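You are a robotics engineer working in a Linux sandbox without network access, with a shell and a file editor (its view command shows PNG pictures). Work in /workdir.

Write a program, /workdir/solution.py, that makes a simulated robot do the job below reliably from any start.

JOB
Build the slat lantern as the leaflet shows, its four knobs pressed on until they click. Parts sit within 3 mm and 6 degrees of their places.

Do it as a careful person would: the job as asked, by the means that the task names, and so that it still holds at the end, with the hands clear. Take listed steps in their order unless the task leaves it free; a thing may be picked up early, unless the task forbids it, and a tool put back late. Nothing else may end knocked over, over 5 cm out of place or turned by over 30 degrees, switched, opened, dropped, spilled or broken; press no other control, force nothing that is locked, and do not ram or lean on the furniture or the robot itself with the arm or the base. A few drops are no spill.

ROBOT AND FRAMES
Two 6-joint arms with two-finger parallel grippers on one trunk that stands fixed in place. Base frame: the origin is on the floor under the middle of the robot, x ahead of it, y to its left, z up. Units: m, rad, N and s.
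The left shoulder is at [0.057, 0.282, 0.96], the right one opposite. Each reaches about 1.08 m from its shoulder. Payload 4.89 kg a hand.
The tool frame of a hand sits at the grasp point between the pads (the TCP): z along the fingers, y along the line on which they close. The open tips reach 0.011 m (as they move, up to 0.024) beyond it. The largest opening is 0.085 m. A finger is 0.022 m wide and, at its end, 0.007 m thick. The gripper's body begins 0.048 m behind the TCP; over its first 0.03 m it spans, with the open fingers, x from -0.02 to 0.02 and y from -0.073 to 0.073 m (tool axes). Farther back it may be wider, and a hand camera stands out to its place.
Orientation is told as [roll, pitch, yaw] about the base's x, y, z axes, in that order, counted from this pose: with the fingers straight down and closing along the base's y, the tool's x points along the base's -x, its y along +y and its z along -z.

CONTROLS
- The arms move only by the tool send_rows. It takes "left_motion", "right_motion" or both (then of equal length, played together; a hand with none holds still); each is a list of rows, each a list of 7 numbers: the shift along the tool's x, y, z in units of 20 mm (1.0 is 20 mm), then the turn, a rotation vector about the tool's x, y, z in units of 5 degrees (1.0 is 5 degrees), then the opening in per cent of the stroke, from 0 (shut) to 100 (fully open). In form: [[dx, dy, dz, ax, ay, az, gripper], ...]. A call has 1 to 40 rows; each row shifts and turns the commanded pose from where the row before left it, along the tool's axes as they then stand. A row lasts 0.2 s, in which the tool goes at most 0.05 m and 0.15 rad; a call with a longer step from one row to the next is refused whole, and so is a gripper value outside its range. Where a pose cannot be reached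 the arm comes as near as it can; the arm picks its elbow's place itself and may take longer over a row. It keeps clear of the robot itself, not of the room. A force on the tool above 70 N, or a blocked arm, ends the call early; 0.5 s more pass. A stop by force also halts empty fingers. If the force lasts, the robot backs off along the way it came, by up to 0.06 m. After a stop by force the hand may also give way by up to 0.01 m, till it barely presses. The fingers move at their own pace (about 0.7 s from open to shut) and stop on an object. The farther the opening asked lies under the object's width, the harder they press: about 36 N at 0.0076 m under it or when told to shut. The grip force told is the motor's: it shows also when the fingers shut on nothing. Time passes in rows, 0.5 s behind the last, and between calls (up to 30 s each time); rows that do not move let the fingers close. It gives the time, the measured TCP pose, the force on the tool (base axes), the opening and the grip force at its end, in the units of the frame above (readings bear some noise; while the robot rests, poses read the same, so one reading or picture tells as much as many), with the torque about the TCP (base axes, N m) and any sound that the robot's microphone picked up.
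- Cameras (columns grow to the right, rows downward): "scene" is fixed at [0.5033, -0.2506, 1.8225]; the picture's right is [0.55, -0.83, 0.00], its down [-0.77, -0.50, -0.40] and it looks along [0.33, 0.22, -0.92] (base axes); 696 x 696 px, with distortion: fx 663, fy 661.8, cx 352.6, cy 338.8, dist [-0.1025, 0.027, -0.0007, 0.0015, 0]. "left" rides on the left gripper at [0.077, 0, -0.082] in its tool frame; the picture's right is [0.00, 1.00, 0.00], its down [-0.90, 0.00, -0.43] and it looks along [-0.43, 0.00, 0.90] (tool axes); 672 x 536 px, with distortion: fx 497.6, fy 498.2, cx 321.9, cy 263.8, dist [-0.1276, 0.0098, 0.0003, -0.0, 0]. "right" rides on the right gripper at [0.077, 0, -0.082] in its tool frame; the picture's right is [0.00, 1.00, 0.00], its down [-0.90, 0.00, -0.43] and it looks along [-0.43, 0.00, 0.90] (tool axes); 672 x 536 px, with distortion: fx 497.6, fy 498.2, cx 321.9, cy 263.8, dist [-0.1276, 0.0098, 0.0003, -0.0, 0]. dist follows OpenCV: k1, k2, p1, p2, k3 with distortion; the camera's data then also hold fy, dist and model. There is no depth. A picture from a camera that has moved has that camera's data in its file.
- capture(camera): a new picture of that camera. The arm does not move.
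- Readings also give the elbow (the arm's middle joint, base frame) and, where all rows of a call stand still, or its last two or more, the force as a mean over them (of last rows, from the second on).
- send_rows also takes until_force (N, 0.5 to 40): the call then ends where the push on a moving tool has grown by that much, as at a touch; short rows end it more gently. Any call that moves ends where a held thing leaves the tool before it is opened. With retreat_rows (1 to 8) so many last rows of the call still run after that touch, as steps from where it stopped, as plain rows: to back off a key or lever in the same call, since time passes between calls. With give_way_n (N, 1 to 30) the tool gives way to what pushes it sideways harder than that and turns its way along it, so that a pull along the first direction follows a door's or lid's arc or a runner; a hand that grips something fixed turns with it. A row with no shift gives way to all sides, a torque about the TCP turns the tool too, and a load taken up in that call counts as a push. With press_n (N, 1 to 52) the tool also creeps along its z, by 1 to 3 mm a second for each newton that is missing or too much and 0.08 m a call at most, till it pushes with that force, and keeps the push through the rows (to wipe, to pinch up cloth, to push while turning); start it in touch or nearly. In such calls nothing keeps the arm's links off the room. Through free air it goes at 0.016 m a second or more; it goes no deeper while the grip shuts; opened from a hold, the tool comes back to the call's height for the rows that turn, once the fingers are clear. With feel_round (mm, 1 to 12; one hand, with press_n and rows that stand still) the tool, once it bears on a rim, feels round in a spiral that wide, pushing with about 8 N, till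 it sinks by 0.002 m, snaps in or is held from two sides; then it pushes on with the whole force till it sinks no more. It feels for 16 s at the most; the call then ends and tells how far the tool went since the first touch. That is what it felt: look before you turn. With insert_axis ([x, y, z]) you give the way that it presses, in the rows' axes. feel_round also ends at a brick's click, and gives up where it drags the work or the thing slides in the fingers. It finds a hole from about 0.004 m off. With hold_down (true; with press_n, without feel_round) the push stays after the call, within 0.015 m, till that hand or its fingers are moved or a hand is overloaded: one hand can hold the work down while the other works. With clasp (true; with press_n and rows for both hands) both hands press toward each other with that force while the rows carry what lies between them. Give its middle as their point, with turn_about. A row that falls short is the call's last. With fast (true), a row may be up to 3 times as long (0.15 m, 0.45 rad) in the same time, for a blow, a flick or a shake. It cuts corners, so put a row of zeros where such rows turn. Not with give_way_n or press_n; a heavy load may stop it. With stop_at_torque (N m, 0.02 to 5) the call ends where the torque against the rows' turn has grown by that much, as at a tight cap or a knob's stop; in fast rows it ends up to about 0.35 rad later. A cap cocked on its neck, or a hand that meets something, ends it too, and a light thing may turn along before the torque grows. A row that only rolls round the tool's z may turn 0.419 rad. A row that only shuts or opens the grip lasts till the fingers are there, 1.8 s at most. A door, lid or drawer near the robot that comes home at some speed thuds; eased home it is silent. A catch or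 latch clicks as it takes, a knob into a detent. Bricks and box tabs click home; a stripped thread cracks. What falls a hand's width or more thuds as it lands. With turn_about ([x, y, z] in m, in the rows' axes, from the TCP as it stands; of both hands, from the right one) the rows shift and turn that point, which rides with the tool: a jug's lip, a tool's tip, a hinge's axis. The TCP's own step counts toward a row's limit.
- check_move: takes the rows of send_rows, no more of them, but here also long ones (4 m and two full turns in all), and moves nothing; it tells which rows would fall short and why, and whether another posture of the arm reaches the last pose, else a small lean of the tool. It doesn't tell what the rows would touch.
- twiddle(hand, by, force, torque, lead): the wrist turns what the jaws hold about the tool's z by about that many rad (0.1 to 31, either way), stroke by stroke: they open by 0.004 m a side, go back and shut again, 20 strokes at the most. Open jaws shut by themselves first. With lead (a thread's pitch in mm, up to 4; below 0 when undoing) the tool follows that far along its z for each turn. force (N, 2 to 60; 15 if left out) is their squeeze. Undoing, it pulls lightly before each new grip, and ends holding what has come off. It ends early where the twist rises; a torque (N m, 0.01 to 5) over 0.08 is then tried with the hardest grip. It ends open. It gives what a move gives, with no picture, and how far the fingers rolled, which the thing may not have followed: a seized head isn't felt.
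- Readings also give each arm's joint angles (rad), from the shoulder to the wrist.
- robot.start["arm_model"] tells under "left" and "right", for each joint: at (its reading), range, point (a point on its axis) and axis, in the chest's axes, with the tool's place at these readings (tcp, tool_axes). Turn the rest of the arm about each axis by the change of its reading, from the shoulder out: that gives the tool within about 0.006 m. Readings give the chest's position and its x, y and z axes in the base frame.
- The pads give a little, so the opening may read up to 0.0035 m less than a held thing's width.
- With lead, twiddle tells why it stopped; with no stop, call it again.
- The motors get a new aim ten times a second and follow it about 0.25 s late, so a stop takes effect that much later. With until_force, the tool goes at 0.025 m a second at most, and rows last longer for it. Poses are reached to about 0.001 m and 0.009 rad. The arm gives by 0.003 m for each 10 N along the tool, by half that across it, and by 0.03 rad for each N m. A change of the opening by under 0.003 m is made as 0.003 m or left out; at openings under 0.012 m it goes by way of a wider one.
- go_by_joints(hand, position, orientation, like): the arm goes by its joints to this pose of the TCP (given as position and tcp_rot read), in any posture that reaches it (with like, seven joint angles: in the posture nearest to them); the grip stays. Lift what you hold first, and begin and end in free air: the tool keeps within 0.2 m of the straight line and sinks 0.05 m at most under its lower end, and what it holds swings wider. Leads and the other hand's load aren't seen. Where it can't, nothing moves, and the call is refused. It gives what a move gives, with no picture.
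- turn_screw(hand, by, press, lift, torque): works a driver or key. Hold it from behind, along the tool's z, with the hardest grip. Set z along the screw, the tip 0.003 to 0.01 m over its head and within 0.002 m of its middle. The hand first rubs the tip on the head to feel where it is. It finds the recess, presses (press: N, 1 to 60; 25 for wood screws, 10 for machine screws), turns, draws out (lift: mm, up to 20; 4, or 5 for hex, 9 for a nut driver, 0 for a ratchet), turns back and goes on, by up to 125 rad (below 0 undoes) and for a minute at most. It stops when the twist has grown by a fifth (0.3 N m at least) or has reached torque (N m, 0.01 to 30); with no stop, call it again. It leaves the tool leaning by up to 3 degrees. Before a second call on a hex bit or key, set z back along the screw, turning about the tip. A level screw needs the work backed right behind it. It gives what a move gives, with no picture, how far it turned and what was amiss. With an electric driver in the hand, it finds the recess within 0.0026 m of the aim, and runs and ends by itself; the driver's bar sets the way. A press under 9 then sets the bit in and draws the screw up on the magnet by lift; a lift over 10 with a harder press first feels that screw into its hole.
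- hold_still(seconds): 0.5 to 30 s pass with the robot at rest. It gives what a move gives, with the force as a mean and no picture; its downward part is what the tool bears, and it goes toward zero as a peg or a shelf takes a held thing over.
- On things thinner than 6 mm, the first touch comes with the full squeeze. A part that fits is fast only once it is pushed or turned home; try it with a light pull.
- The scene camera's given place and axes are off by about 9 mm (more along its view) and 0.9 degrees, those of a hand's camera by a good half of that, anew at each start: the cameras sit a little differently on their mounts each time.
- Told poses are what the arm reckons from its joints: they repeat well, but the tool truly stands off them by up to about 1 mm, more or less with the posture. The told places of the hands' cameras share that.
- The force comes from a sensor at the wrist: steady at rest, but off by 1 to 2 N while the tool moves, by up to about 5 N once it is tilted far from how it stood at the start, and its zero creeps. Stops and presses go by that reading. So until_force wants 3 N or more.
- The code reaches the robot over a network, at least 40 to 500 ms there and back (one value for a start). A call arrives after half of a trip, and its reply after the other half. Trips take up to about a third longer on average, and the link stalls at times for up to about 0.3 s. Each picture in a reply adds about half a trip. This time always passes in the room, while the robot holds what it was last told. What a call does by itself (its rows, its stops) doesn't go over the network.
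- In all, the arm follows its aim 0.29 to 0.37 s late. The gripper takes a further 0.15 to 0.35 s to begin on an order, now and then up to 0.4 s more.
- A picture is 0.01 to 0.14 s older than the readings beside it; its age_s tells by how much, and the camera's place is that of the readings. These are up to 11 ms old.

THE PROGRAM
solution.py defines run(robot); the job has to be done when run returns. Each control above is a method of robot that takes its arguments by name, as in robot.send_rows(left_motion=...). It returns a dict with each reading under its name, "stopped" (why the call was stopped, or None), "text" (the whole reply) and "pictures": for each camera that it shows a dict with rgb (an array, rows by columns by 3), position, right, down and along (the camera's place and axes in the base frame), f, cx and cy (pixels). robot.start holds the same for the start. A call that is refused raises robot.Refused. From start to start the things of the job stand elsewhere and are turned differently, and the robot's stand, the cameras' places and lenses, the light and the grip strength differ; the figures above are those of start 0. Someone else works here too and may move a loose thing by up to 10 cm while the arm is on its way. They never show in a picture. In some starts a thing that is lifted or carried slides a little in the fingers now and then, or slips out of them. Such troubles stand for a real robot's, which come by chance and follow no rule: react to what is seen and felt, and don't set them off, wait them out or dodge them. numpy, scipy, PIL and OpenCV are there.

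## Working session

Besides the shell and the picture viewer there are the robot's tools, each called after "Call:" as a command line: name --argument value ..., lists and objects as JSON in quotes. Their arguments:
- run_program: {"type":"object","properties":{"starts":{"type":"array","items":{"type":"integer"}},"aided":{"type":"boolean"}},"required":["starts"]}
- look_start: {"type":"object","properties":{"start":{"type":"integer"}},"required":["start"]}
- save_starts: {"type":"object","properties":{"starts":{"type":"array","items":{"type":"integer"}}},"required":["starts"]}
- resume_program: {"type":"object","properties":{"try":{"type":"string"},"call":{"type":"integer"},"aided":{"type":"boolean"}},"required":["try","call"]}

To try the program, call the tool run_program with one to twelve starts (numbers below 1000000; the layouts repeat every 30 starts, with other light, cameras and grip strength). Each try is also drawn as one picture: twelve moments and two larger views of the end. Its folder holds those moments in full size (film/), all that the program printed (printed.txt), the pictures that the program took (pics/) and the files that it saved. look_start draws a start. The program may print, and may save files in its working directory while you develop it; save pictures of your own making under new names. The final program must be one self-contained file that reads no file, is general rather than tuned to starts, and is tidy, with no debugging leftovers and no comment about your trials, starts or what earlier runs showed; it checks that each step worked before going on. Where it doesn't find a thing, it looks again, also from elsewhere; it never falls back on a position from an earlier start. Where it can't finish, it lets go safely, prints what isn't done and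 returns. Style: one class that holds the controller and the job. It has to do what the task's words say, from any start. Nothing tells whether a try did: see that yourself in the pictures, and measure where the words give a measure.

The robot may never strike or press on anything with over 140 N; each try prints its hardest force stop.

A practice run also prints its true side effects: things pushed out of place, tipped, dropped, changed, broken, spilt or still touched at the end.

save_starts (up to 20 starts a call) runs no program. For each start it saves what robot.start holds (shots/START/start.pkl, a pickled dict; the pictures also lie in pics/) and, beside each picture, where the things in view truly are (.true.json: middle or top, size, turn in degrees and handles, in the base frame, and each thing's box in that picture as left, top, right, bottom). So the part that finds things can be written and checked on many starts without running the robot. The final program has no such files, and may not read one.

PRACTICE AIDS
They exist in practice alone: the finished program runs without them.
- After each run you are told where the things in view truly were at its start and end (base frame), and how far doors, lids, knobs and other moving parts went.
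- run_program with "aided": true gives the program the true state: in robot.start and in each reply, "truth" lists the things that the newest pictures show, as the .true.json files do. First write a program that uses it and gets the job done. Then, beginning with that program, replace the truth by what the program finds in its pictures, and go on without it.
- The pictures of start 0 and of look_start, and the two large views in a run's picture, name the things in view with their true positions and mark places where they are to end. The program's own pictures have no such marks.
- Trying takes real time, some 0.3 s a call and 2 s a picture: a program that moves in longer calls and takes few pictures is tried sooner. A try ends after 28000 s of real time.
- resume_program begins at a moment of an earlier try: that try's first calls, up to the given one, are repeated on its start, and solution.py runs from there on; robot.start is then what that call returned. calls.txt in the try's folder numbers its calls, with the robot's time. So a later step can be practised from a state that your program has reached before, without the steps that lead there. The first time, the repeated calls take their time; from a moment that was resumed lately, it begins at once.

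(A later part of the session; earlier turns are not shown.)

```bash
cd /workdir/dev && cat p3_vision.py p4_search.py
```

```text
# ---------------------------------------------------------------- fitting shapes to pictures

GAMMA = 2.2
FAINT_EDGE = 2.5     # grey levels a pixel
EDGE_NOISE = 1.0     # pixels; neighbouring samples err alike


def make_view(picture, tool, width, mount):
    """A hand camera's picture, with the pose and the opening of its hand."""
    rgb = picture["rgb"].astype(np.float32)
    return Record(rgb=rgb, image=cv2.GaussianBlur((rgb / 255) ** GAMMA, (0, 0), 0.6), edges=edge_field(rgb), paints=None,
                  focal=np.array([picture["f"], picture["fy"]]), centre=np.array([picture["cx"], picture["cy"]]), dist=picture["dist"],
                  tool=tool, mount=mount, gripper=Record(shape=gripper_shape(round(width, 4)), pose=tool))


def project(view, points):
    """Pixels of points given in the camera's frame."""
    depth = np.maximum(points[..., 2], 1e-3)
    x, y = points[..., 0] / depth, points[..., 1] / depth
    k1, k2, p1, p2, k3 = view.dist
    r2 = np.minimum(x * x + y * y, 1.5)
    gain = 1 + r2 * (k1 + r2 * (k2 + r2 * k3))
    u = x * gain + 2 * p1 * x * y + p2 * (r2 + 2 * x * x)
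    v = y * gain + p1 * (r2 + 2 * y * y) + 2 * p2 * x * y
    return np.stack([u, v], -1) * view.focal + view.centre


def camera_of(view):
    return view.tool @ view.mount.pose


def pixels_of(view, points):
    return project(view, apply(inv(camera_of(view)), points))


def in_picture(view, pixels, border):
    return ((pixels > border) & (pixels < np.array(view.image.shape[1::-1]) - 1 - border)).all(-1)


def sample(image, pixels):
    flat = pixels.reshape(-1, pixels.shape[-2], 2).astype(np.float32)
    out = cv2.remap(image, flat[..., 0], flat[..., 1], cv2.INTER_LINEAR, borderMode=cv2.BORDER_REPLICATE)
    return out.reshape(pixels.shape[:-1] + image.shape[2:])


def seen_edges(view, thing, others):
    """The edge samples of a thing that this view should show, with their pixels and normals."""
    camera = camera_of(view)
    rows = outline(thing.shape, apply(inv(thing.pose), spot(camera)))
    to_camera = inv(camera) @ thing.pose
    pixels = project(view, apply(to_camera, rows[:, :3]))
    along = project(view, apply(to_camera, rows[:, :3] + rows[:, 3:6] * MM)) - pixels
    scale = view.focal[0] * MM / np.maximum(apply(to_camera, rows[:, :3])[:, 2], 1e-3)
    ok = in_picture(view, pixels, 5) & (norm(along) > 0.2 * scale)
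    blockers = solids_of([t for t in [*others, view.gripper] if t is not thing])
    ok[ok] = ~hidden(blockers, spot(camera), apply(thing.pose, rows[ok, :3]), 0.6 * MM)
    along = unit(along[ok])
    return Record(view=view, points=rows[ok, :3], weight=rows[ok, 6] * np.minimum(1, norm(along) * 2),
                  pixels=pixels[ok], normals=np.c_[-along[:, 1], along[:, 0]])


def match_edges(edges, span):
    """Finds for each sample the picture's edge within span pixels along its normal."""
    steps = np.arange(-np.ceil(span) - 1.5, np.ceil(span) + 1.6, 0.5)
    along = np.c_[edges.normals[:, 1], -edges.normals[:, 0]]
    grid = edges.pixels[:, None] + steps[None, :, None] * edges.normals[:, None]
    profile = sum(sample(edges.view.image, grid + k * along[:, None]) for k in (-1.5, -0.5, 0.5, 1.5)) / 4
    slope = norm(profile[:, 3:] - profile[:, :-3])
    slope = slope[:, 1:] + slope[:, :-1]
    grey = 255 * profile ** (1 / GAMMA)
    contrast = norm(grey[:, 5:-1] - grey[:, 1:-5]) / 2
    offsets = steps[2:-2]
    middle = slope[:, 1:-1]
    peak = (middle >= slope[:, :-2]) & (middle > slope[:, 2:])
    merit = peak * np.sqrt(contrast) * np.exp(-0.5 * (offsets[1:-1] / (0.8 * span)) ** 2)
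    best = merit.argmax(1)
    index = np.arange(len(best))
    a, b, c = slope[index, best], slope[index, best + 1], slope[index, best + 2]
    edges.offset = offsets[best + 1] + np.clip(0.25 * (c - a) / np.maximum(2 * b - a - c, 1e-9), -0.5, 0.5)
    edges.strength = np.where(merit.max(1) > 0, contrast[index, best], 0)
    edges.trust = np.clip((edges.strength - FAINT_EDGE) / (3 * FAINT_EDGE), 0, 1)
    edges.found = edges.pixels + edges.offset[:, None] * edges.normals


def fit(jobs, others=(), mount=None, spans=(5, 3, 2, 1.5)):
    """Moves things, and the camera on its mount if given, till their edges match the pictures.

    A job has a thing, its views, and the frame and spread (six numbers) in which it may move.
    Each job gets its support: the share of its edges that the pictures bear out.
    """
    size = 6 * len(jobs) + 6
    spread = np.concatenate([job.spread for job in jobs] + [mount.spread if mount else np.zeros(6)])
    free = spread > 0
    state = np.zeros(size)
    starts = [job.thing.pose for job in jobs]
    mount_start = mount.pose if mount else None
    for span in spans:
        matched = []
            for view in job.views:
                edges = seen_edges(view, job.thing, others)
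                if len(edges.points):
                    match_edges(edges, span)
                    matched.append((k, edges))
        for _ in range(3):
            normal = np.diag(1 / np.where(free, spread, 1) ** 2)
            pull = -normal @ state
            for k, edges in matched:
                job, view = jobs[k], edges.view
                to_camera = inv(camera_of(view))
                world = apply(job.thing.pose, edges.points)
                local = apply(to_camera, world)
                pixels = project(view, local)
                edges.miss = ((edges.found - pixels) * edges.normals).sum(1)
                slope = np.stack([((project(view, local + 1e-5 * axis) - pixels) * edges.normals).sum(1) / 1e-5
                                  for axis in (X, Y, Z)], 1)
                rows = np.zeros((len(local), size))
                in_frame = slope @ (to_camera @ job.frame)[:3, :3]
                rows[:, 6 * k:6 * k + 6] = np.c_[in_frame, np.cross(apply(inv(job.frame), world) - state[6 * k:6 * k + 3], in_frame)]
                if mount is view.mount:
                    rows[:, -6:] = -np.c_[slope, np.cross(local, slope)]
                weight = edges.weight * edges.trust / (1 + (edges.miss / (0.25 * span)) ** 2) ** 2 / EDGE_NOISE ** 2
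                normal += rows.T @ (rows * weight[:, None])
                pull += rows.T @ (weight * edges.miss)
            if free.any():
                state[free] += np.linalg.solve(normal[np.ix_(free, free)], pull[free])
                job.thing.pose = job.frame @ screw(state[6 * k:6 * k + 6]) @ inv(job.frame) @ starts[k]
            if mount:
                mount.pose = mount_start @ screw(state[-6:])
        job.edges = [edges for index, edges in matched if index == k]
        job.seen = sum(e.weight.sum() for e in job.edges)
        job.support = sum((e.weight * np.minimum(1, 3 * e.trust) * (np.abs(e.miss) < 1.0)).sum() for e in job.edges) / max(job.seen, 1e-6)
        job.change = state[6 * k:6 * k + 6]
    return jobs


def job_for(thing, views, spread, frame=None):
    """A fitting job; the spread is given in mm and degrees, about the thing's foot in the base's axes."""
    frame = shift(*spot(thing.pose)) if frame is None else frame
    return Record(thing=thing, views=views, frame=frame, spread=np.array(spread) * np.repeat([MM, DEG], 3))


def align(job, others=(), steps=None):
    """Tries a grid of moves within the job's spread and keeps the one that lies best on edges."""
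    edge_sets = [e for e in (seen_edges(view, job.thing, others) for view in job.views) if len(e.points)]
    if not edge_sets:
        return
    moves = []
    for edges in edge_sets:
        keep = slice(None, None, max(1, len(edges.points) * len(edge_sets) // 160))
        edges.points, edges.weight, edges.pixels, edges.normals = edges.points[keep], edges.weight[keep], edges.pixels[keep], edges.normals[keep]
        moves.append(np.stack([pixels_of(edges.view, apply(job.frame @ screw(0.01 * job.spread * axis) @ inv(job.frame) @ job.thing.pose, edges.points))
                               - edges.pixels for axis in np.eye(6)]) * 100)
    reach = np.max([np.percentile(norm(move), 80, axis=1) for move in moves], 0)
    counts = np.minimum(np.ceil(reach / 1.6), 14).astype(int)
    while np.prod(2 * counts + 1) > 12000:
        counts[counts.argmax()] -= 1
    grid = np.array(list(itertools.product(*[np.linspace(-1, 1, 2 * n + 1) if n else [0.0] for n in counts])))
    score = 0
    for edges, move in zip(edge_sets, moves):
        pixels = edges.pixels + np.tensordot(grid, move, 1)
        field = sample(edges.view.edges, pixels)
        nx, ny = edges.normals.T
        across = np.sqrt(np.maximum(field[..., 0] * nx * nx + 2 * field[..., 1] * nx * ny + field[..., 2] * ny * ny, 0))
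        score = score + (across / (across + 4 * FAINT_EDGE) * in_picture(edges.view, pixels, 1)) @ edges.weight
    best = grid[(score * (1 - 0.03 * (grid ** 2).mean(1))).argmax()]
    job.thing.pose = job.frame @ screw(best * job.spread) @ inv(job.frame) @ job.thing.pose


def edge_field(image):
    """The colour gradient's structure tensor (xx, xy, yy) at each pixel."""
    smooth = cv2.GaussianBlur(image, (0, 0), 1.0)
    gx, gy = cv2.Scharr(smooth, -1, 1, 0) / 32, cv2.Scharr(smooth, -1, 0, 1) / 32
    return np.dstack([(gx * gx).sum(2), (gx * gy).sum(2), (gy * gy).sum(2)])


def calibrate(views):
    """Finds where a hand's camera sits, from the finger pads in its pictures; tells how well they fit."""
    mount = views[0].mount
    pads = Record(shape=views[0].gripper.shape, pose=np.eye(4))
    in_tool = [Record(**{**vars(view), "tool": np.eye(4), "gripper": pads}) for view in views]
    mount.spread = np.repeat([4 * MM, 0.6 * DEG], 3)
    best = 0, CAMERA_MOUNT
    for height in (0, 8, -8, 16, -16, 4, -4, 12, -12):
        mount.pose = shift(z=height * MM) @ CAMERA_MOUNT
        for spread in ((12, 12, 6), (3, 2, 5), (1, 1, 2)):
            align(job_for(pads, in_tool, [*spread, 0, 0, 0]))
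            mount.pose, pads.pose = inv(pads.pose) @ mount.pose, np.eye(4)
        job, = fit([job_for(pads, in_tool, [0] * 6)], mount=mount, spans=(5, 4, 3, 2, 1.5))
        best = max(best, (job.support, mount.pose), key=lambda entry: entry[0])
        if best[0] > 0.95:
            break
    mount.pose = best[1]
    return best[0]


# ---------------------------------------------------------------- finding things

# Middle and spread of log(red / green), log(blue / green) and log(green), against the table's grey.
PAINTS = {
    "grey": ((0, 0, -0.1), (0.012, 0.012, 0.11)),
    "paper": ((0.005, -0.005, 0.38), (0.02, 0.02, 0.07)),
    "white": ((0.03, -0.045, 0.1), (0.012, 0.012, 0.17)),
    "wax": ((0.04, -0.13, 0.2), (0.02, 0.025, 0.13)),
    "walnut": ((0.32, -0.23, -0.8), (0.05, 0.07, 0.22)),
    "beech": ((0.24, -0.33, -0.2), (0.03, 0.05, 0.17)),
    "brass": ((0.33, -0.85, -0.35), (0.08, 0.17, 0.3)),
    "red": ((0.8, -0.11, -1.0), (0.11, 0.06, 0.35)),
    "yellow": ((0.24, -0.95, -0.3), (0.05, 0.15, 0.3)),
    "teal": ((-0.8, 0.05, -0.45), (0.17, 0.05, 0.35)),
}


def paints_of(view):
    """For each paint, how much each pixel looks like it (0 to 1)."""
    if view.paints is None:
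        tone = np.log(cv2.GaussianBlur(view.rgb, (0, 0), 1.0) + 8)
        tone[..., ::2] -= tone[..., 1:2]
        tone = tone[..., (0, 2, 1)]
        pixels = pixels_of(view, np.array(list(itertools.product(np.arange(0.68, 0.97, 0.01), np.arange(-0.6, 0.6, 0.01), [TABLE_TOP]))))
        for patch in (tone[tuple(pixels[in_picture(view, pixels, 2), ::-1].T.astype(int))], tone[::8, ::8].reshape(-1, 3)):
            patch = patch[(np.abs(patch[:, :2]) < 0.17).all(1) & (patch[:, 2] > 4.5)]
            if len(patch) > 40:
                tone = tone - np.median(patch, 0)
                break
        brightest = np.inf, np.inf, max(tone[..., 2].max(), 0.15)
        paints = {paint: (1 / (1 + (norm((tone - np.minimum(middle, brightest)) / spread) / 2.8) ** 8)).astype(np.float32)
                  for paint, (middle, spread) in PAINTS.items()}
        view.paints = {**paints, "any post": paints["white"] + paints["walnut"], "any slat": sum(paints[paint] for paint in LAYERS)}
    return view.paints


def unexplained(view, known):
    """The pixels that show neither the fingers nor a thing that is known already."""
    paints = paints_of(view)
    free = np.ones(view.rgb.shape[:2], np.float32)
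    for thing in [view.gripper, *known]:
        cover = np.zeros(free.shape, np.uint8)
        for pose, half in zip(thing.shape.solids.pose, thing.shape.solids.half):
            corners = apply(inv(camera_of(view)) @ thing.pose @ pose, np.array(list(itertools.product(*np.outer(half, (-1, 0, 1))))))
            corners = corners[corners[:, 2] > 0.6 * norm(corners)]
            if len(corners) > 2:
                cv2.fillConvexPoly(cover, cv2.convexHull(project(view, corners).astype(np.int32)), 1)
        own = set(thing.shape.paints) - {None}
        if own and "paper" not in own:
            cover *= sum(paints[paint] for paint in own) > 0.2
        free *= 1 - cv2.dilate(cover, np.ones((5, 5), np.uint8))
    return free


def likeness(thing, views, others):
    """The share of a thing's visible bulk that shows its paint, and the share that is visible."""
    points = apply(thing.pose, thing.shape.balls[:, :3])
    hits = seen = 0
    for view in views:
        pixels = pixels_of(view, points)
        ok = in_picture(view, pixels, 2)
        ok[ok] = ~hidden(solids_of([t for t in [view.gripper, *others] if t is not thing]), spot(camera_of(view)), points[ok], MM)
        for paint in set(thing.shape.paints) - {None}:
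            mine = ok & (thing.shape.ball_paints == paint)
            if mine.any():
                hits += sample(paints_of(view)[paint], pixels[None, mine]).sum()
                seen += mine.sum()
    return hits / max(seen, 1), seen / len(points)


def guesses(form, rests, views, known, floor, region):
    """Poses on a level floor at which the colours that are not yet explained suit a shape."""
    size = norm(np.ptp(form.balls[:, :3], axis=0)) / 2 + form.balls[:, 3].max()
    cell = np.clip(size / 18, 3 * MM, 8 * MM)
    pad = int((size * 2 + 0.03) / cell)
    xs, ys = (np.arange(lo - pad * cell, hi + pad * cell, cell) for lo, hi in zip(*region))
    free = [unexplained(view, known) for view in views]

    @functools.cache
    def evidence(paint, level, inside):
        points = np.dstack([*np.meshgrid(xs, ys, indexing="ij"), np.full((len(xs), len(ys)), floor + level * 2 * cell)])
        total = 0
        for view, mask in zip(views, free):
            pixels, paints = pixels_of(view, points), paints_of(view)
            field = paints[paint] - 0.7 * paints["grey"] if inside else -0.5 * paints[paint]
            total = total + sample(field * mask, pixels) * in_picture(view, pixels, 1)
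        return total.astype(np.float32)

    found = []
    for rest, first, last in rests:
        painted = np.flatnonzero(form.ball_paints != "None")
        painted = np.random.default_rng(0).permutation(painted)[:100]
        points = apply(rest, form.balls[painted, :3])
        ring = np.array(list(itertools.product(*[np.linspace(-size - 0.02, size + 0.02, 31)] * 2, [0])))
        apart = distances(solids_of([Record(shape=form, pose=rest)]), ring + 6 * MM * Z).min(0)
        ring = ring[(apart > 6 * MM) & (apart < 8 * MM + size / 8)]
        ring = ring[::max(1, len(ring) // 30)]
        probes = [(p, str(paint), True, 1 / len(points)) for p, paint in zip(points, form.ball_paints[painted])]
        probes += [(p, form.paints[0], False, 1 / len(ring)) for p in ring]
        yaws = np.linspace(first, last, max(1, int((last - first) * DEG * size / cell / 2)), endpoint=False) * DEG
        for half in np.array_split(yaws, 2 if last - first > 180 else 1):
            scores = np.zeros((len(half), len(xs) - 2 * pad, len(ys) - 2 * pad), np.float32)
            for score, yaw in zip(scores, half):
                for point, paint, inside, weight in probes:
                    i, j = pad + np.round(apply(turn(Z, yaw), point)[:2] / cell).astype(int)
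                    score += np.float32(weight) * evidence(paint, round(point[2] / cell / 2), inside)[i:i + score.shape[0], j:j + score.shape[1]]
            for _ in range(4):
                k, i, j = np.unravel_index(scores.argmax(), scores.shape)
                found.append((scores[k, i, j], shift(xs[i + pad], ys[j + pad], floor) @ turn(Z, half[k]) @ rest))
                near = int(min(0.6 * size, 0.02) / cell) + 2
                scores[:, max(0, i - near):i + near, max(0, j - near):j + near] = -1
    found.sort(key=lambda entry: -entry[0])
    return [pose for score, pose in found if score > max(0.1, 0.6 * found[0][0])][:12]


def settle(thing, views, others, spread, rough=True):
    """Fits one thing to the views and gives the share of its edges that they bear out."""
    spread = np.array(spread, float)
    if thing.name in ROUND and lean(thing.pose) < 10 * DEG:
        spread[5] = 0
    for share in (1, 0.4) if rough else ():
        align(job_for(thing, views, spread * share * (1, 1, 0, 0, 0, 1)), others)
    job, = fit([job_for(thing, views, spread)], others)
    return job.support if job.seen > 15 else 0


def settle_turned(thing, views, others, spread):
    """As settle, for a post or the frame: each is nearly the same after a quarter turn about its axis."""
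    options = [Record(**{**vars(thing), "pose": thing.pose @ turn(Z, k * 90 * DEG)}) for k in range(2 if thing.name == "frame" else 4)]
    supports = [settle(option, views, others, spread, rough=False) for option in options]
    thing.pose = options[int(np.argmax(supports))].pose
    return max(supports)


def frame_paper(leaflet, views):
    """Moves the leaflet to where it has paper just within its rim and none just beyond."""
    rim = leaflet.shape.edges[::2]
    outward = rim[:, :3] - rim[:, :3].mean(0)
    outward = unit(outward - (outward * rim[:, 3:6]).sum(1, keepdims=True) * rim[:, 3:6])
    free = [unexplained(view, []) for view in views]
    for scale in (1, 0.3):
        steps = np.linspace(-scale, scale, 15)
        poses = np.array([shift(0.05 * x, 0.07 * y) @ leaflet.pose @ turn(Z, 10 * DEG * a) for x in steps for y in steps for a in steps])
        score = 0
        for view, mask in zip(views, free):
            inner, outer = (pixels_of(view, apply(poses, rim[:, :3] + side * 8 * MM * scale * outward)) for side in (-1, 1))
            seen = in_picture(view, inner, 1) * in_picture(view, outer, 1) * sample(mask, inner) * sample(mask, outer)
            score = score + ((sample(paints_of(view)["paper"], inner) - sample(paints_of(view)["paper"], outer)) * seen).sum(1)
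        leaflet.pose = poses[score.argmax()]


def blanks_in(name, pose):
    """Stand-ins for all that a rack holds at first; other things hold nothing."""
    blank, places = STOCK.get(name, (None, []))
    return [new_thing(blank, pose @ place) for place in places]


def find(name, views, known, region, floor=TABLE_TOP, form=None, rests=None):
    """The best match for a kind of thing that rests on a level floor within a region, or None."""
    form = form or merged([new_thing(name, UPRIGHT), *blanks_in(name, UPRIGHT)])
    best, merit = None, 0
    for pose in guesses(form, rests or KINDS[name].rests, views, known, floor, region):
        thing = Record(name=name, shape=form, pose=pose)
        if name == "leaflet":
            frame_paper(thing, views)
        support = settle(thing, views, known, (12, 12, 0.5, 0, 0, 9), rough=name != "leaflet")
        if name in ("frame", "corner post", "door post"):
            support = settle_turned(thing, views, known, (2, 2, 0.5, 0, 0, 2))
        like, _ = likeness(thing, views, known)
        overlap = -(distances(solids_of(known), apply(thing.pose, form.balls[:, :3])) - form.balls[:, 3]).min(initial=1)
        if support > 0.5 and like > 0.35 and overlap < 4 * MM and support * (1 + like) > merit:
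            best, merit = new_thing(name, thing.pose), support * (1 + like)
    return best


def top_of(table):
    """The region of the table's top on which things may lie."""
    return spot(table.pose)[:2] + (0.01, -0.68), spot(table.pose)[:2] + (0.62, 0.68)


def find_table(views):
    """The table is the grey area; its near edge and its left end place it."""
    xs, ys = np.arange(0.45, 0.95, 0.005), np.arange(-0.4, 0.95, 0.005)
    points = np.dstack([*np.meshgrid(xs, ys, indexing="ij"), np.full((len(xs), len(ys)), TABLE_TOP)])
    grey = 0
    for view in views:
        pixels, paints = pixels_of(view, points), paints_of(view)
        field = paints["grey"] + paints["paper"] - 0.4
        grey = grey + sample(field * unexplained(view, []), pixels) * in_picture(view, pixels, 1)
    covered = grey[::-1].cumsum(0)[::-1].cumsum(1)
    i, j = np.unravel_index(covered.argmax(), covered.shape)
    table = new_thing("table", shift(xs[i], ys[j] - 0.698, TABLE_TOP))
    return table if settle(table, views, [], (15, 25, 0, 0, 0, 3)) > 0.4 else None


def stock_of(rack, views, known):
    """The posts or slats that stand in a rack, told apart by their colours."""
    blanks = blanks_in(rack.name, rack.pose)
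    stock = []
    for blank in blanks:
        others = known + [b for b in blanks if b is not blank]
        names = ("corner post", "door post") if rack.name == "post rack" else [f"{paint} slat" for paint in LAYERS]
        options = [new_thing(name, blank.pose, rack) for name in names]
        likes = [likeness(option, views, others)[0] for option in options]
        if max(likes) > 0.35:
            stock.append(options[int(np.argmax(likes))])
    return stock
```

```bash
cd /workdir/dev && cat p5_arm.py
```

```text
# ---------------------------------------------------------------- reach, clearance and routes

STROKE = 0.085
UPPER_ARM, FOREARM = 0.425, 0.392
WRIST_OFFSET, WRIST_LINK, WRIST_TO_TCP = 0.134, 0.1, 0.242
STRETCH = 0.8           # the most that a plan may ask between the shoulder and the forearm's end
ROLL_LIMIT = 2.8        # of the last joint
ROOMY = 30 * MM         # more clearance than this is of no use
DOWN = np.diag([-1.0, 1, -1, 1])


def pointing(yaw, tilt):
    """A tool that points down, leaning by tilt toward the heading yaw; its camera is on the rear side."""
    return turn(Z, yaw) @ turn(Y, -tilt) @ DOWN


def posture(arm, tools):
    """How an arm stands at each of these tool poses."""
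    along = tools[:, :3, 2]
    wrist = tools[:, :3, 3] - WRIST_TO_TCP * along - arm.shoulder
    pan = np.arctan2(wrist[:, 1], wrist[:, 0]) + arm.side * np.arcsin(np.minimum(WRIST_OFFSET / norm(wrist[:, :2]), 1))
    out = np.c_[np.cos(pan), np.sin(pan), 0 * pan]
    back = unit(np.cross(np.cross(Z, out), along))
    bend = wrist + WRIST_LINK * back
    end = out * (bend * out).sum(1, keepdims=True) + bend * Z
    stretch = norm(end)
    pitch = np.arcsin(end[:, 2] / stretch) + np.arccos(np.clip((UPPER_ARM ** 2 + stretch ** 2 - FOREARM ** 2) / (2 * UPPER_ARM * stretch), -1, 1))
    elbow = UPPER_ARM * (out * np.cos(pitch)[:, None] + Z * np.sin(pitch)[:, None])
    links = [(elbow + share * (end - elbow), 0.05) for share in np.arange(0, 0.9, 0.125)]
    links += [(end, 0.06), ((end + bend) / 2, 0.05), (bend, 0.06), ((bend + wrist) / 2, 0.05), (wrist, 0.06)]
    links += [(wrist + length * along, 0.044) for length in (0.05, 0.085, 0.12)]
    return Record(out=out, back=back, stretch=stretch,
                  roll=np.arctan2((np.cross(back, tools[:, :3, 0]) * along).sum(1), (back * tools[:, :3, 0]).sum(1)),
                  centres=np.stack([centre for centre, _ in links], 1) + arm.shoulder, radii=np.array([r for _, r in links]))


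def within_reach(arm, tools, limit=STRETCH):
    """These poses, each drawn toward the shoulder as far as its reach demands."""
    tools = np.array(tools)
    for _ in range(4):
        state = posture(arm, tools)
        tools[:, :3, 3] -= np.maximum(state.stretch - limit, 0)[:, None] * state.out
    return tools


def hand_balls(arm, width, load=None, grip=None):
    """Balls that fill a hand, its camera and what it holds, in the tool frame."""
    balls = [gripper_shape(round(width, 3)).balls, carried_balls(CAMERA_MOUNT, CAMERA), carried_balls(arm.mount.pose, CAMERA)]
    return np.vstack(balls + ([carried_balls(inv(grip), load.shape)] if load else []))


def gap(solids, centres, radii):
    """The least distance between balls and solids, up to ROOMY."""
    if not len(solids.half):
        return ROOMY
    lo, hi = (centres - radii[:, None]).min(0), (centres + radii[:, None]).max(0)
    size = (np.abs(solids.pose[:, :3, :3]) @ solids.half[:, :, None])[:, :, 0] + ROOMY
    near = ((solids.pose[:, :3, 3] + size > lo) & (solids.pose[:, :3, 3] - size < hi)).all(1)
    nearby = Record(pose=solids.pose[near], half=solids.half[near], round=solids.round[near])
    return (distances(nearby, centres) - radii).min(initial=ROOMY)


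def clearance(arm, tools, balls, solids):
    """For each tool pose, the gap between the arm with its hand and the solids."""
    tools = np.array(tools)
    state = posture(arm, tools)
    links = (distances(solids, state.centres.reshape(-1, 3)).reshape(-1, *state.centres.shape[:2]) - state.radii).min((0, 2), initial=ROOMY)
    return np.minimum(links, [gap(solids, centres, balls[:, 3]) for centres in apply(tools, balls[:, :3])])


def between(start, goal, share):
    return start @ screw(share * twist_of(inv(start) @ goal))


def sweep(arm, start, goal):
    """Poses along the line between two, turning the way that the last joint allows."""
    rolls = posture(arm, np.array([start, goal])).roll
    count = 2 + int(max(norm(spot(goal) - spot(start)) / 0.012, max(np.ptp(rolls), angle_between(start, goal)) / 0.08))
    tools = np.linspace(start, goal, count)
    along = tools[:, :3, 2] = unit(tools[:, :3, 2])
    back, roll = posture(arm, tools).back, np.linspace(*rolls, count)[:, None]
    tools[:, :3, 0] = back * np.cos(roll) + np.cross(along, back) * np.sin(roll)
    tools[:, :3, 1] = np.cross(along, tools[:, :3, 0])
    return tools


def paced(tools, gaps):
    """One pose for each row along a leg of a route: slow at its ends and where it is tight."""
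    lengths = norm(np.diff(tools[:, :3, 3], axis=0))
    angles = np.array([angle_between(a, b) for a, b in zip(tools, tools[1:])])
    swept = lengths + 0.12 * angles
    to_end = np.minimum(swept.cumsum(), swept[::-1].cumsum()[::-1])
    step = np.minimum(0.01 + 1.5 * np.maximum(np.minimum(gaps[1:], gaps[:-1]), 0), 0.006 + 0.7 * to_end)
    times = np.r_[0, np.max([swept / step, lengths / 0.045, angles / 0.135], 0).cumsum()]
    places = np.interp(np.linspace(0, times[-1], int(np.ceil(times[-1])) + 1)[1:], times, np.arange(len(tools)))
    return [between(tools[int(p)], tools[min(int(p) + 1, len(tools) - 1)], p % 1) for p in places]


def route(arm, start, goal, balls, solids):
    """Row poses of a short, roomy way from start to goal, or None."""
    limit = max(STRETCH, *posture(arm, np.array([start, goal])).stretch)
    least = min(6 * MM, clearance(arm, [start, goal], balls, solids).min() - MM)
    best, lowest = None, np.inf
    for height in (None, *(max(start[2, 3], goal[2, 3]) + np.array([0, 0.025, 0.05, 0.08, 0.12, 0.17, 0.23]))):
        tops = [] if height is None else within_reach(arm, [raised(end, height - end[2, 3]) for end in (start, goal)], limit)
        corners = [start, *tops, goal]
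        legs = [within_reach(arm, sweep(arm, a, b), limit) for a, b in zip(corners, corners[1:]) if not np.allclose(a, b)]
        cost = 0.012 * sum(len(leg) for leg in legs)
        if cost >= lowest:
            break
        gaps = [clearance(arm, leg, balls, solids) for leg in legs]
        cost += sum((0.4 * (1 - g / ROOMY) ** 3).sum() for g in gaps)
        if cost < lowest and all(g.min() > least for g in gaps):
            best, lowest = [pose for leg, g in zip(legs, gaps) for pose in paced(leg, g)], cost
    return best


# ---------------------------------------------------------------- grips

HOVER = 12 * MM         # of a carried part over the mouth of its seat
BACK_OFF = 70 * MM      # of an empty hand from its grip


def pinch(width, opening, height, tilt, yaw=0, along=0, depth=8):
    """A grip whose fingertips end at this height over the part's origin (mm and degrees)."""
    pads = shift(along * MM, 0, (height + depth * (np.cos(tilt * DEG) + np.sin(tilt * DEG))) * MM)
    pose = turn(Z, yaw * DEG) @ pads @ pointing(0, tilt * DEG) @ shift(z=depth * MM - tip_reach(width * MM))
    return Record(pose=pose, width=width * MM, opening=opening * MM, cost=tilt / 40)


TILTS = 0, 10, 20, 30, 40
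GRIPS = {
    "base": [pinch(0, 0, 25, tilt, depth=5) for tilt in TILTS],
    "dish": [pinch(52, 70, 7, tilt) for tilt in TILTS],
    "candle": [pinch(38, 58, 42, tilt) for tilt in TILTS],
    "knob": [pinch(22, 38, 4, tilt) for tilt in TILTS],
    "frame": [pinch(16, 40, 35, tilt) for tilt in TILTS],
    "post": [pinch(24, 40, 85, tilt, yaw) for tilt in TILTS for yaw in (0, 90, 180, 270)],
    "slat": [pinch(6, 18, 22, tilt, along=-8) for tilt in TILTS[:3]],
}


def family(thing):
    return thing.name.split()[-1]


def same_poses(part, pose):
    """The poses in which a part can be gripped just as in this one."""
    count = {"post": 1, "slat": 2, "frame": 2}.get(family(part), 24)
    return np.array([pose @ turn(Z, k * 2 * np.pi / count) for k in range(count)])


def strain(arm, tools):
    """How awkward each tool pose is for an arm; infinite if it is out of reach."""
    state = posture(arm, tools)
    cost = 20 * np.maximum(state.stretch - 0.76, 0) + 0.1 * np.abs(state.roll)
    return np.where((state.stretch > STRETCH) | (np.abs(state.roll) > ROLL_LIMIT), np.inf, cost)


def easiest(arm, part, grip, poses, lift, floor, solids, limit=np.inf):
    """Of these poses of a part, the one where an arm best takes or leaves it: (cost, index) or None.

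    The open hand comes and goes along its fingers; the loaded one moves straight up or down by lift.
    """
    tools = poses @ grip.pose
    costs = np.maximum(strain(arm, tools), strain(arm, raised(tools, lift)))
    empty, shut = hand_balls(arm, grip.opening), hand_balls(arm, grip.width)
    best = None
    for index in np.argsort(costs):
        tool = tools[index]
        if costs[index] >= limit:
            break
        if min(clearance(arm, [tool], balls, floor)[0] for balls in (empty, shut)) < 1.5 * MM:
            continue
        way_in = within_reach(arm, [tool @ shift(z=-share * BACK_OFF) for share in (0, 0.25, 0.5, 1)])
        room = clearance(arm, way_in, empty, solids).min()
        if room > 2.5 * MM:
            room = min(room, *clearance(arm, [raised(tool, share * lift) for share in (0, 0.33, 0.67, 1)], shut, solids))
        cost = costs[index] + 2 * max(0, 1 - room / (14 * MM)) ** 2
        if room > 2.5 * MM and cost < limit:
            best, limit = (cost, index), cost
    return best
```

```bash
cd /workdir/dev && sed -n 1,330p p6_job.py
```

```text
# ---------------------------------------------------------------- the controller and the job

ROW_UNITS = np.repeat([20 * MM, 5 * DEG], 3)
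TOUCH = 5.0             # N


def seat(title, pose, depth, on=None, guides=(), fall=0.0):
    """A place for a part: pose() tells it, the part goes in by depth, and the guides border it."""
    return Record(title=title, pose=pose, depth=depth, on=on, guides=guides, fall=fall)


def trail(thing, offset):
    """Copies of a thing along a slide."""
    return [Record(shape=thing.shape, pose=shift(*share * offset) @ thing.pose) for share in np.linspace(0, 1, 6)]


class LanternBuilder:
    """Finds the parts, makes room, and puts the lantern together. Troubles are raised as RuntimeError."""

    def __init__(self, robot):
        self.robot = robot
        self.left, self.right = self.arms = [
            Record(name=name, side=side, shoulder=np.array([0.06, 0.42 * side, 0.96]), rest=shift(0.54, 0.36 * side, 1.12) @ DOWN,
                   mount=Record(pose=CAMERA_MOUNT), opening=STROKE, load=None, grip=None)
            for name, side in (("left", 1), ("right", -1))]
        self.table = self.base = None
        self.things = []
        self.read(robot.start)

    # ------------------------------------------------------------ what is known

    def named(self, name):
        return [thing for thing in self.things if thing.name == name]

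    def without(self, *left_out):
        return [thing for thing in self.things if not any(thing is other for other in left_out)]

    def group_of(self, thing):
        """What a thing stands on, or the thing itself, followed by all that moves with it."""
        root = thing.on or thing
        return [root, *[other for other in self.things if other.on is root]]

    def obstacles(self, *left_out):
        return solids_of([*self.without(*left_out), *filter(None, [self.table])])

    # ------------------------------------------------------------ moving

    def read(self, reply):
        self.reply = reply
        for arm in self.arms:
            arm.tool = shift(*reply[f"{arm.name}_position"]) @ screw(np.r_[0, 0, 0, Rotation.from_euler("xyz", reply[f"{arm.name}_tcp_rot"]).as_rotvec()]) @ DOWN
            arm.width = reply[f"{arm.name}_grip_width"]
            if arm.load:
                arm.load.pose = arm.tool @ inv(arm.grip)

    def send(self, arm, tools, **options):
        """Plays one row for each tool pose. Tells whether a touch ended them."""
        poses = [arm.tool, *tools]
        rows = [[*map(float, twist_of(inv(a) @ b) / ROW_UNITS), float(100 * arm.opening / STROKE)] for a, b in zip(poses, poses[1:])]
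        for first in range(0, len(rows), 40):
            self.read(self.robot.send_rows(**{f"{arm.name}_motion": rows[first:first + 40]}, **options))
            stopped = self.reply["stopped"]
            if arm.load and arm.width < 0.5 * GRIPS[family(arm.load)][0].width:
                part, arm.load = arm.load, None
                raise RuntimeError(f"the {part.name} has left the fingers")
            if stopped and "until_force" in options:
                return True
            if stopped:
                raise RuntimeError(f"the {arm.name} arm {stopped}")
        return False

    def glide(self, arm, goal, step=0.012, force=None):
        """Goes straight to a pose, or till the push grows by force. Tells whether it did grow."""
        count = 1 + int(max(norm(spot(goal) - spot(arm.tool)) / step, angle_between(goal, arm.tool) / 0.05))
        tools = [between(arm.tool, goal, k / count) for k in range(1, count + 1)]
        tools = within_reach(arm, tools + [goal], STRETCH + 0.008)
        return self.send(arm, tools, **({"until_force": force} if force else {}))

    def steer(self, arm, goal, point):
        """Brings the tool to a pose close by, till this point of the tool's frame is just in its place."""
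        for _ in range(3):
            if norm(apply(goal, point) - apply(arm.tool, point)) < 0.2 * MM and angle_between(goal, arm.tool) < 0.25 * DEG:
                break
            self.glide(arm, goal, 0.005)

    def travel(self, arm, goal):
        """Goes round all that is known to a pose, with the other arm out of the way."""
        other = self.left if arm is self.right else self.right
        if goal is not arm.rest and norm(spot(other.tool) - spot(other.rest)) > 0.02:
            self.travel(other, other.rest)
        widths = {arm.width} if arm.load else {round(arm.width, 2), round(arm.opening, 2)}
        balls = np.vstack([hand_balls(arm, width, arm.load, arm.grip) for width in widths])
        tools = route(arm, arm.tool, goal, balls, self.obstacles(arm.load))
        if tools is None:
            raise RuntimeError(f"the {arm.name} arm has no free way")
        self.send(arm, tools + [goal] * 2)
        if norm(spot(arm.tool) - spot(goal)) > 0.015:
            raise RuntimeError(f"the {arm.name} arm fell short")

    def set_opening(self, arm, opening):
        arm.opening = opening
        self.send(arm, [arm.tool])

    def back_off(self, arm):
        self.glide(arm, arm.tool @ shift(z=-BACK_OFF))

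    # ------------------------------------------------------------ looking

    def look(self, arm):
        return make_view(self.robot.capture(camera=arm.name)["pictures"][arm.name], arm.tool, arm.width, arm.mount)

    def peer(self, arm, point, distance, aside=0.0):
        """Looks at a point from about this far beyond the fingers, with the heading turned aside."""
        yaw = np.arctan2(*(point - arm.shoulder)[1::-1]) + aside
        tools = np.array([shift(*point) @ pointing(yaw, tilt * DEG) @ shift(-0.015, 0, -distance - extra)
                          for extra in (0, 0.05, 0.1) for tilt in TILTS])
        usable = (strain(arm, tools) < 0.8) & (clearance(arm, tools, hand_balls(arm, arm.opening), self.obstacles()) > 0.02)
        self.travel(arm, tools[usable.argmax()] if usable.any() else within_reach(arm, tools[-1:], 0.76)[0])
        return self.look(arm)

    def refit(self, thing, views, others, spread):
        """Moves a thing to where the views show it, if they show it close to where it was thought to be."""
        best, merit = None, 0.5
        for rough in (False, True):
            trial = Record(**vars(thing))
            support = settle(trial, views, others, spread, rough)
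            if support > merit and likeness(trial, views, others)[0] > 0.3:
                best, merit = trial.pose, support + 0.05
            if merit > 0.8:
                break
        if best is not None:
            thing.pose = best
        return best is not None

    def refresh(self, thing, views):
        """Fits a thing together with all that it moves with. Tells whether it was seen."""
        group = self.group_of(thing)
        whole = Record(name=group[0].name, shape=merged(group), pose=group[0].pose)
        seen = self.refit(whole, views, self.without(*group), (6, 6, 0.7, 0.1, 0.1, 3))
        self.shift_group(group, whole.pose)
        return seen

    @staticmethod
    def shift_group(group, pose):
        change = screw(twist_of(pose @ inv(group[0].pose)))
        for thing in group:
            thing.pose = change @ thing.pose

    def refine(self, part, views):
        """Fits one part within the play of its seat."""
        return self.refit(part, views, self.without(part), (1, 1, 0.3, 0.3, 0.3, 2))

    def check_load(self, arm, view):
        """Finds how the part sits in the fingers."""
        part, others = arm.load, self.without(arm.load)
        best, merit = None, 0.45
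        for spread in ((1.5, 0.7, 1.5, 1, 1.5, 1), (6, 0.7, 6, 1, 6, 1), (12, 0.7, 16, 1, 20, 1)):
            trial = Record(**vars(part))
            frame = arm.tool @ shift(z=0.01)
            for share in (1, 0.3) if spread[0] > 2 else ():
                align(job_for(trial, [view], np.array(spread) * (1, 0, 1, 0, 1, 0) * share, frame), others)
            job, = fit([job_for(trial, [view], spread, frame)], others)
            if job.support > merit and job.seen > 10:
                best, merit = trial.pose, job.support + 0.06
            if merit > 0.85:
                break
        if best is None:
            raise RuntimeError(f"the {part.name} can't be made out in the fingers")
        part.pose, arm.grip = best, inv(best) @ arm.tool

    def overview(self, x=0.66, height=1.15):
        """Pictures of the whole table."""
        views = []
        for arm, ys in ((self.left, (0.45, 0.15)), (self.right, (-0.12, -0.38))):
            arm.opening = STROKE
            for y in ys:
                self.travel(arm, shift(x, y, height) @ DOWN)
                views.append(self.look(arm))
        return views

    def survey(self):
        """Finds the cameras on their mounts, the table, and all that stands on it."""
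        views = self.overview()
        for arm in self.arms:
            if calibrate([view for view in views if view.mount is arm.mount]) < 0.7:
                raise RuntimeError(f"the {arm.name} camera doesn't show its fingers")
        wanted = ["leaflet", "slat rack", "base", "frame", "post rack", "dish", "candle"] + ["knob"] * 4
        for standpoint in (None, (0.74, 1.08), (0.6, 1.22)):
            views = self.overview(*standpoint) if standpoint else views
            self.table = self.table or find_table(views)
            for name in list(wanted) if self.table else ():
                thing = find(name, views, self.things, top_of(self.table))
                stock = stock_of(thing, views, self.things) if thing else []
                if thing and len(stock) == len(blanks_in(name, UPRIGHT)):
                    self.things += [thing, *stock]
                    wanted.remove(name)
            if not wanted:
                break
        else:
            raise RuntimeError("not found: " + ", ".join(wanted))
        self.base, = self.named("base")
        self.read_grooves()

    def read_grooves(self):
        """Looks closely at the posts in their rack, to see which way their grooves face."""
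        rack, *posts = self.group_of(self.named("post rack")[0])
        self.right.opening = 0.04
        for pair in (posts[:2], posts[2:]):
            view = self.peer(self.right, np.mean([spot(post.pose) for post in pair], 0) + POST_TOP * Z, 0.09)
            if not self.refresh(rack, [view]):
                self.seek(self.right, rack)
                return self.read_grooves()
            for post in pair:
                settle_turned(post, [view], self.without(post), (1, 1, 0.3, 0.3, 0.3, 3))

    def seek(self, arm, thing):
        """Finds a thing again that isn't where it was thought to be, first close by, then anywhere."""
        group = self.group_of(thing)
        root, known = group[0], self.without(*group)
        place = spot(root.pose)
        rests = [(moved_to(root.pose, (0, 0, 0)), -35, 35)] if len(group) > 1 else None
        print(f"looking for the {root.name}")
        for attempt in range(3):
            arm.opening = STROKE
            if attempt < 2:
                views = [self.peer(arm, np.r_[place[:2], TABLE_TOP], 0.3, aside * DEG) for aside in ((0,), (-40, 40))[attempt]]
                region = np.maximum(place[:2] - 0.2, top_of(self.table)[0]), place[:2] + 0.2
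            else:
                views, region = self.overview(), top_of(self.table)
            found = find(root.name, views, known, region, form=merged(group), rests=rests)
            if found:
                return self.shift_group(group, found.pose)
        raise RuntimeError(f"the {root.name} is not to be found")

    # ------------------------------------------------------------ planning

    def surroundings(self, part, support):
        """The solids that a hand may come close to at a part, and all the others."""
        return solids_of(list(filter(None, [self.table, support]))), solids_of(self.without(part, support))

    def plan(self, part, seats):
        """The easiest way to bring a part to one of these seats, or None."""
        if not seats:
            return None
        starts = same_poses(part, part.pose)
        ends = np.concatenate([raised(same_poses(part, s.pose()), s.fall) for s in seats])
        here, there = self.surroundings(part, part.on), self.surroundings(part, seats[0].on)
        best, limit = None, np.inf
        for grip, arm in itertools.product(GRIPS[family(part)], self.arms):
            start = easiest(arm, part, grip, starts, self.depth_of(part) + HOVER, *here, limit - grip.cost)
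            end = start and easiest(arm, part, grip, ends, self.entry(part, seats[0]) - seats[0].fall, *there, limit - grip.cost - start[0])
            if end:
                limit = grip.cost + start[0] + end[0]
                which, way = divmod(end[1], len(starts))
                best = Record(cost=limit, arm=arm, grip=grip, seat=seats[which], way=same_poses(part, UPRIGHT)[way],
                              start=inv(part.pose) @ starts[start[1]])
        return best

    @staticmethod
    def depth_of(part):
        """How deep a part sits in what it stands on."""
        return {"post": TENON, "slat": 10 * MM}.get(family(part), 0) if part.on else 0

    @staticmethod
    def entry(part, place):
        """How high over its seat a part begins to go straight down; a slat begins above the pins."""
        return place.depth + (PIN + 6 * MM if family(part) == "slat" else HOVER)

    def spare_places(self, part, keep_off=()):
        """Seats on the table, free and easy to reach, where a part can wait."""
        lo, hi = top_of(self.table)
        points = np.array(list(itertools.product(np.arange(lo[0] + 0.05, 0.9, 0.02), np.arange(lo[1] + 0.15, hi[1] - 0.1, 0.02), [TABLE_TOP + 0.01])))
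        size = norm(part.shape.balls[:, :2]).max()
        room = distances(solids_of([*self.without(part), *keep_off]), points).min(0) - size
        stretch = np.min([posture(arm, np.array([shift(*p) @ DOWN for p in points])).stretch for arm in self.arms], 0)
        cost = 0.5 * norm(points - spot(part.pose)) + 5 * np.maximum(0.08 - room, 0) + 3 * np.maximum(stretch - 0.7, 0)
        cost[room < 0.035] = np.inf
        poses = []
        while len(poses) < 5 and np.isfinite(cost.min()):
            point = points[cost.argmin()]
            poses.append(shift(*point[:2], TABLE_TOP))
            cost[norm(points - point) < 0.05] = np.inf
        return [seat("a spare place", pose.copy, 0) for pose in poses]

    # ------------------------------------------------------------ taking and placing

    def reach_for(self, arm, thing, grip, start):
        """Brings the open fingers round a thing. Tells whether it was where it was thought to be."""
        arm.opening = grip.opening
        expected = thing.pose
        self.travel(arm, within_reach(arm, [thing.pose @ start @ grip.pose @ shift(z=-BACK_OFF)])[0])
        for stage, distance in enumerate((25 * MM, 0, 0)):
            views = [self.look(arm)]
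            if not self.refresh(thing, views) or thing.on and not self.refine(thing, views):
                self.glide(arm, raised(arm.tool, BACK_OFF if stage else 0))
                self.seek(arm, thing)
                return False
            if norm(spot(thing.pose) - spot(expected)) > (4 * MM if stage else 12 * MM):
                self.glide(arm, arm.tool @ shift(z=-BACK_OFF if stage else 0))
                return False
            expected = thing.pose
            goal = thing.pose @ start @ grip.pose @ shift(z=-distance)
            if stage == 0:
                self.glide(arm, goal @ shift(z=-0.02))
            if self.glide(arm, goal, 0.005, force=TOUCH + 2 if stage < 2 else None):
                self.back_off(arm)
                raise RuntimeError(f"the fingers met something on the way to the {thing.name}")
        return True

    def shut_on(self, arm, part, grip):
        self.set_opening(arm, 0)
        if abs(arm.width - grip.width) > 4 * MM:
            self.set_opening(arm, grip.opening)
            self.back_off(arm)
            raise RuntimeError(f"the fingers missed the {part.name}")

    def take(self, way, part):
        arm = way.arm
        if not self.reach_for(arm, part, way.grip, way.start):
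            return False
        self.shut_on(arm, part, way.grip)
        lift = self.depth_of(part) + HOVER
        arm.load, arm.grip, part.on = part, inv(part.pose @ way.start) @ arm.tool, None
        self.glide(arm, raised(arm.tool, lift), 0.006)
        self.check_load(arm, self.look(arm))
        return True

    def aim_at(self, arm, place):
```

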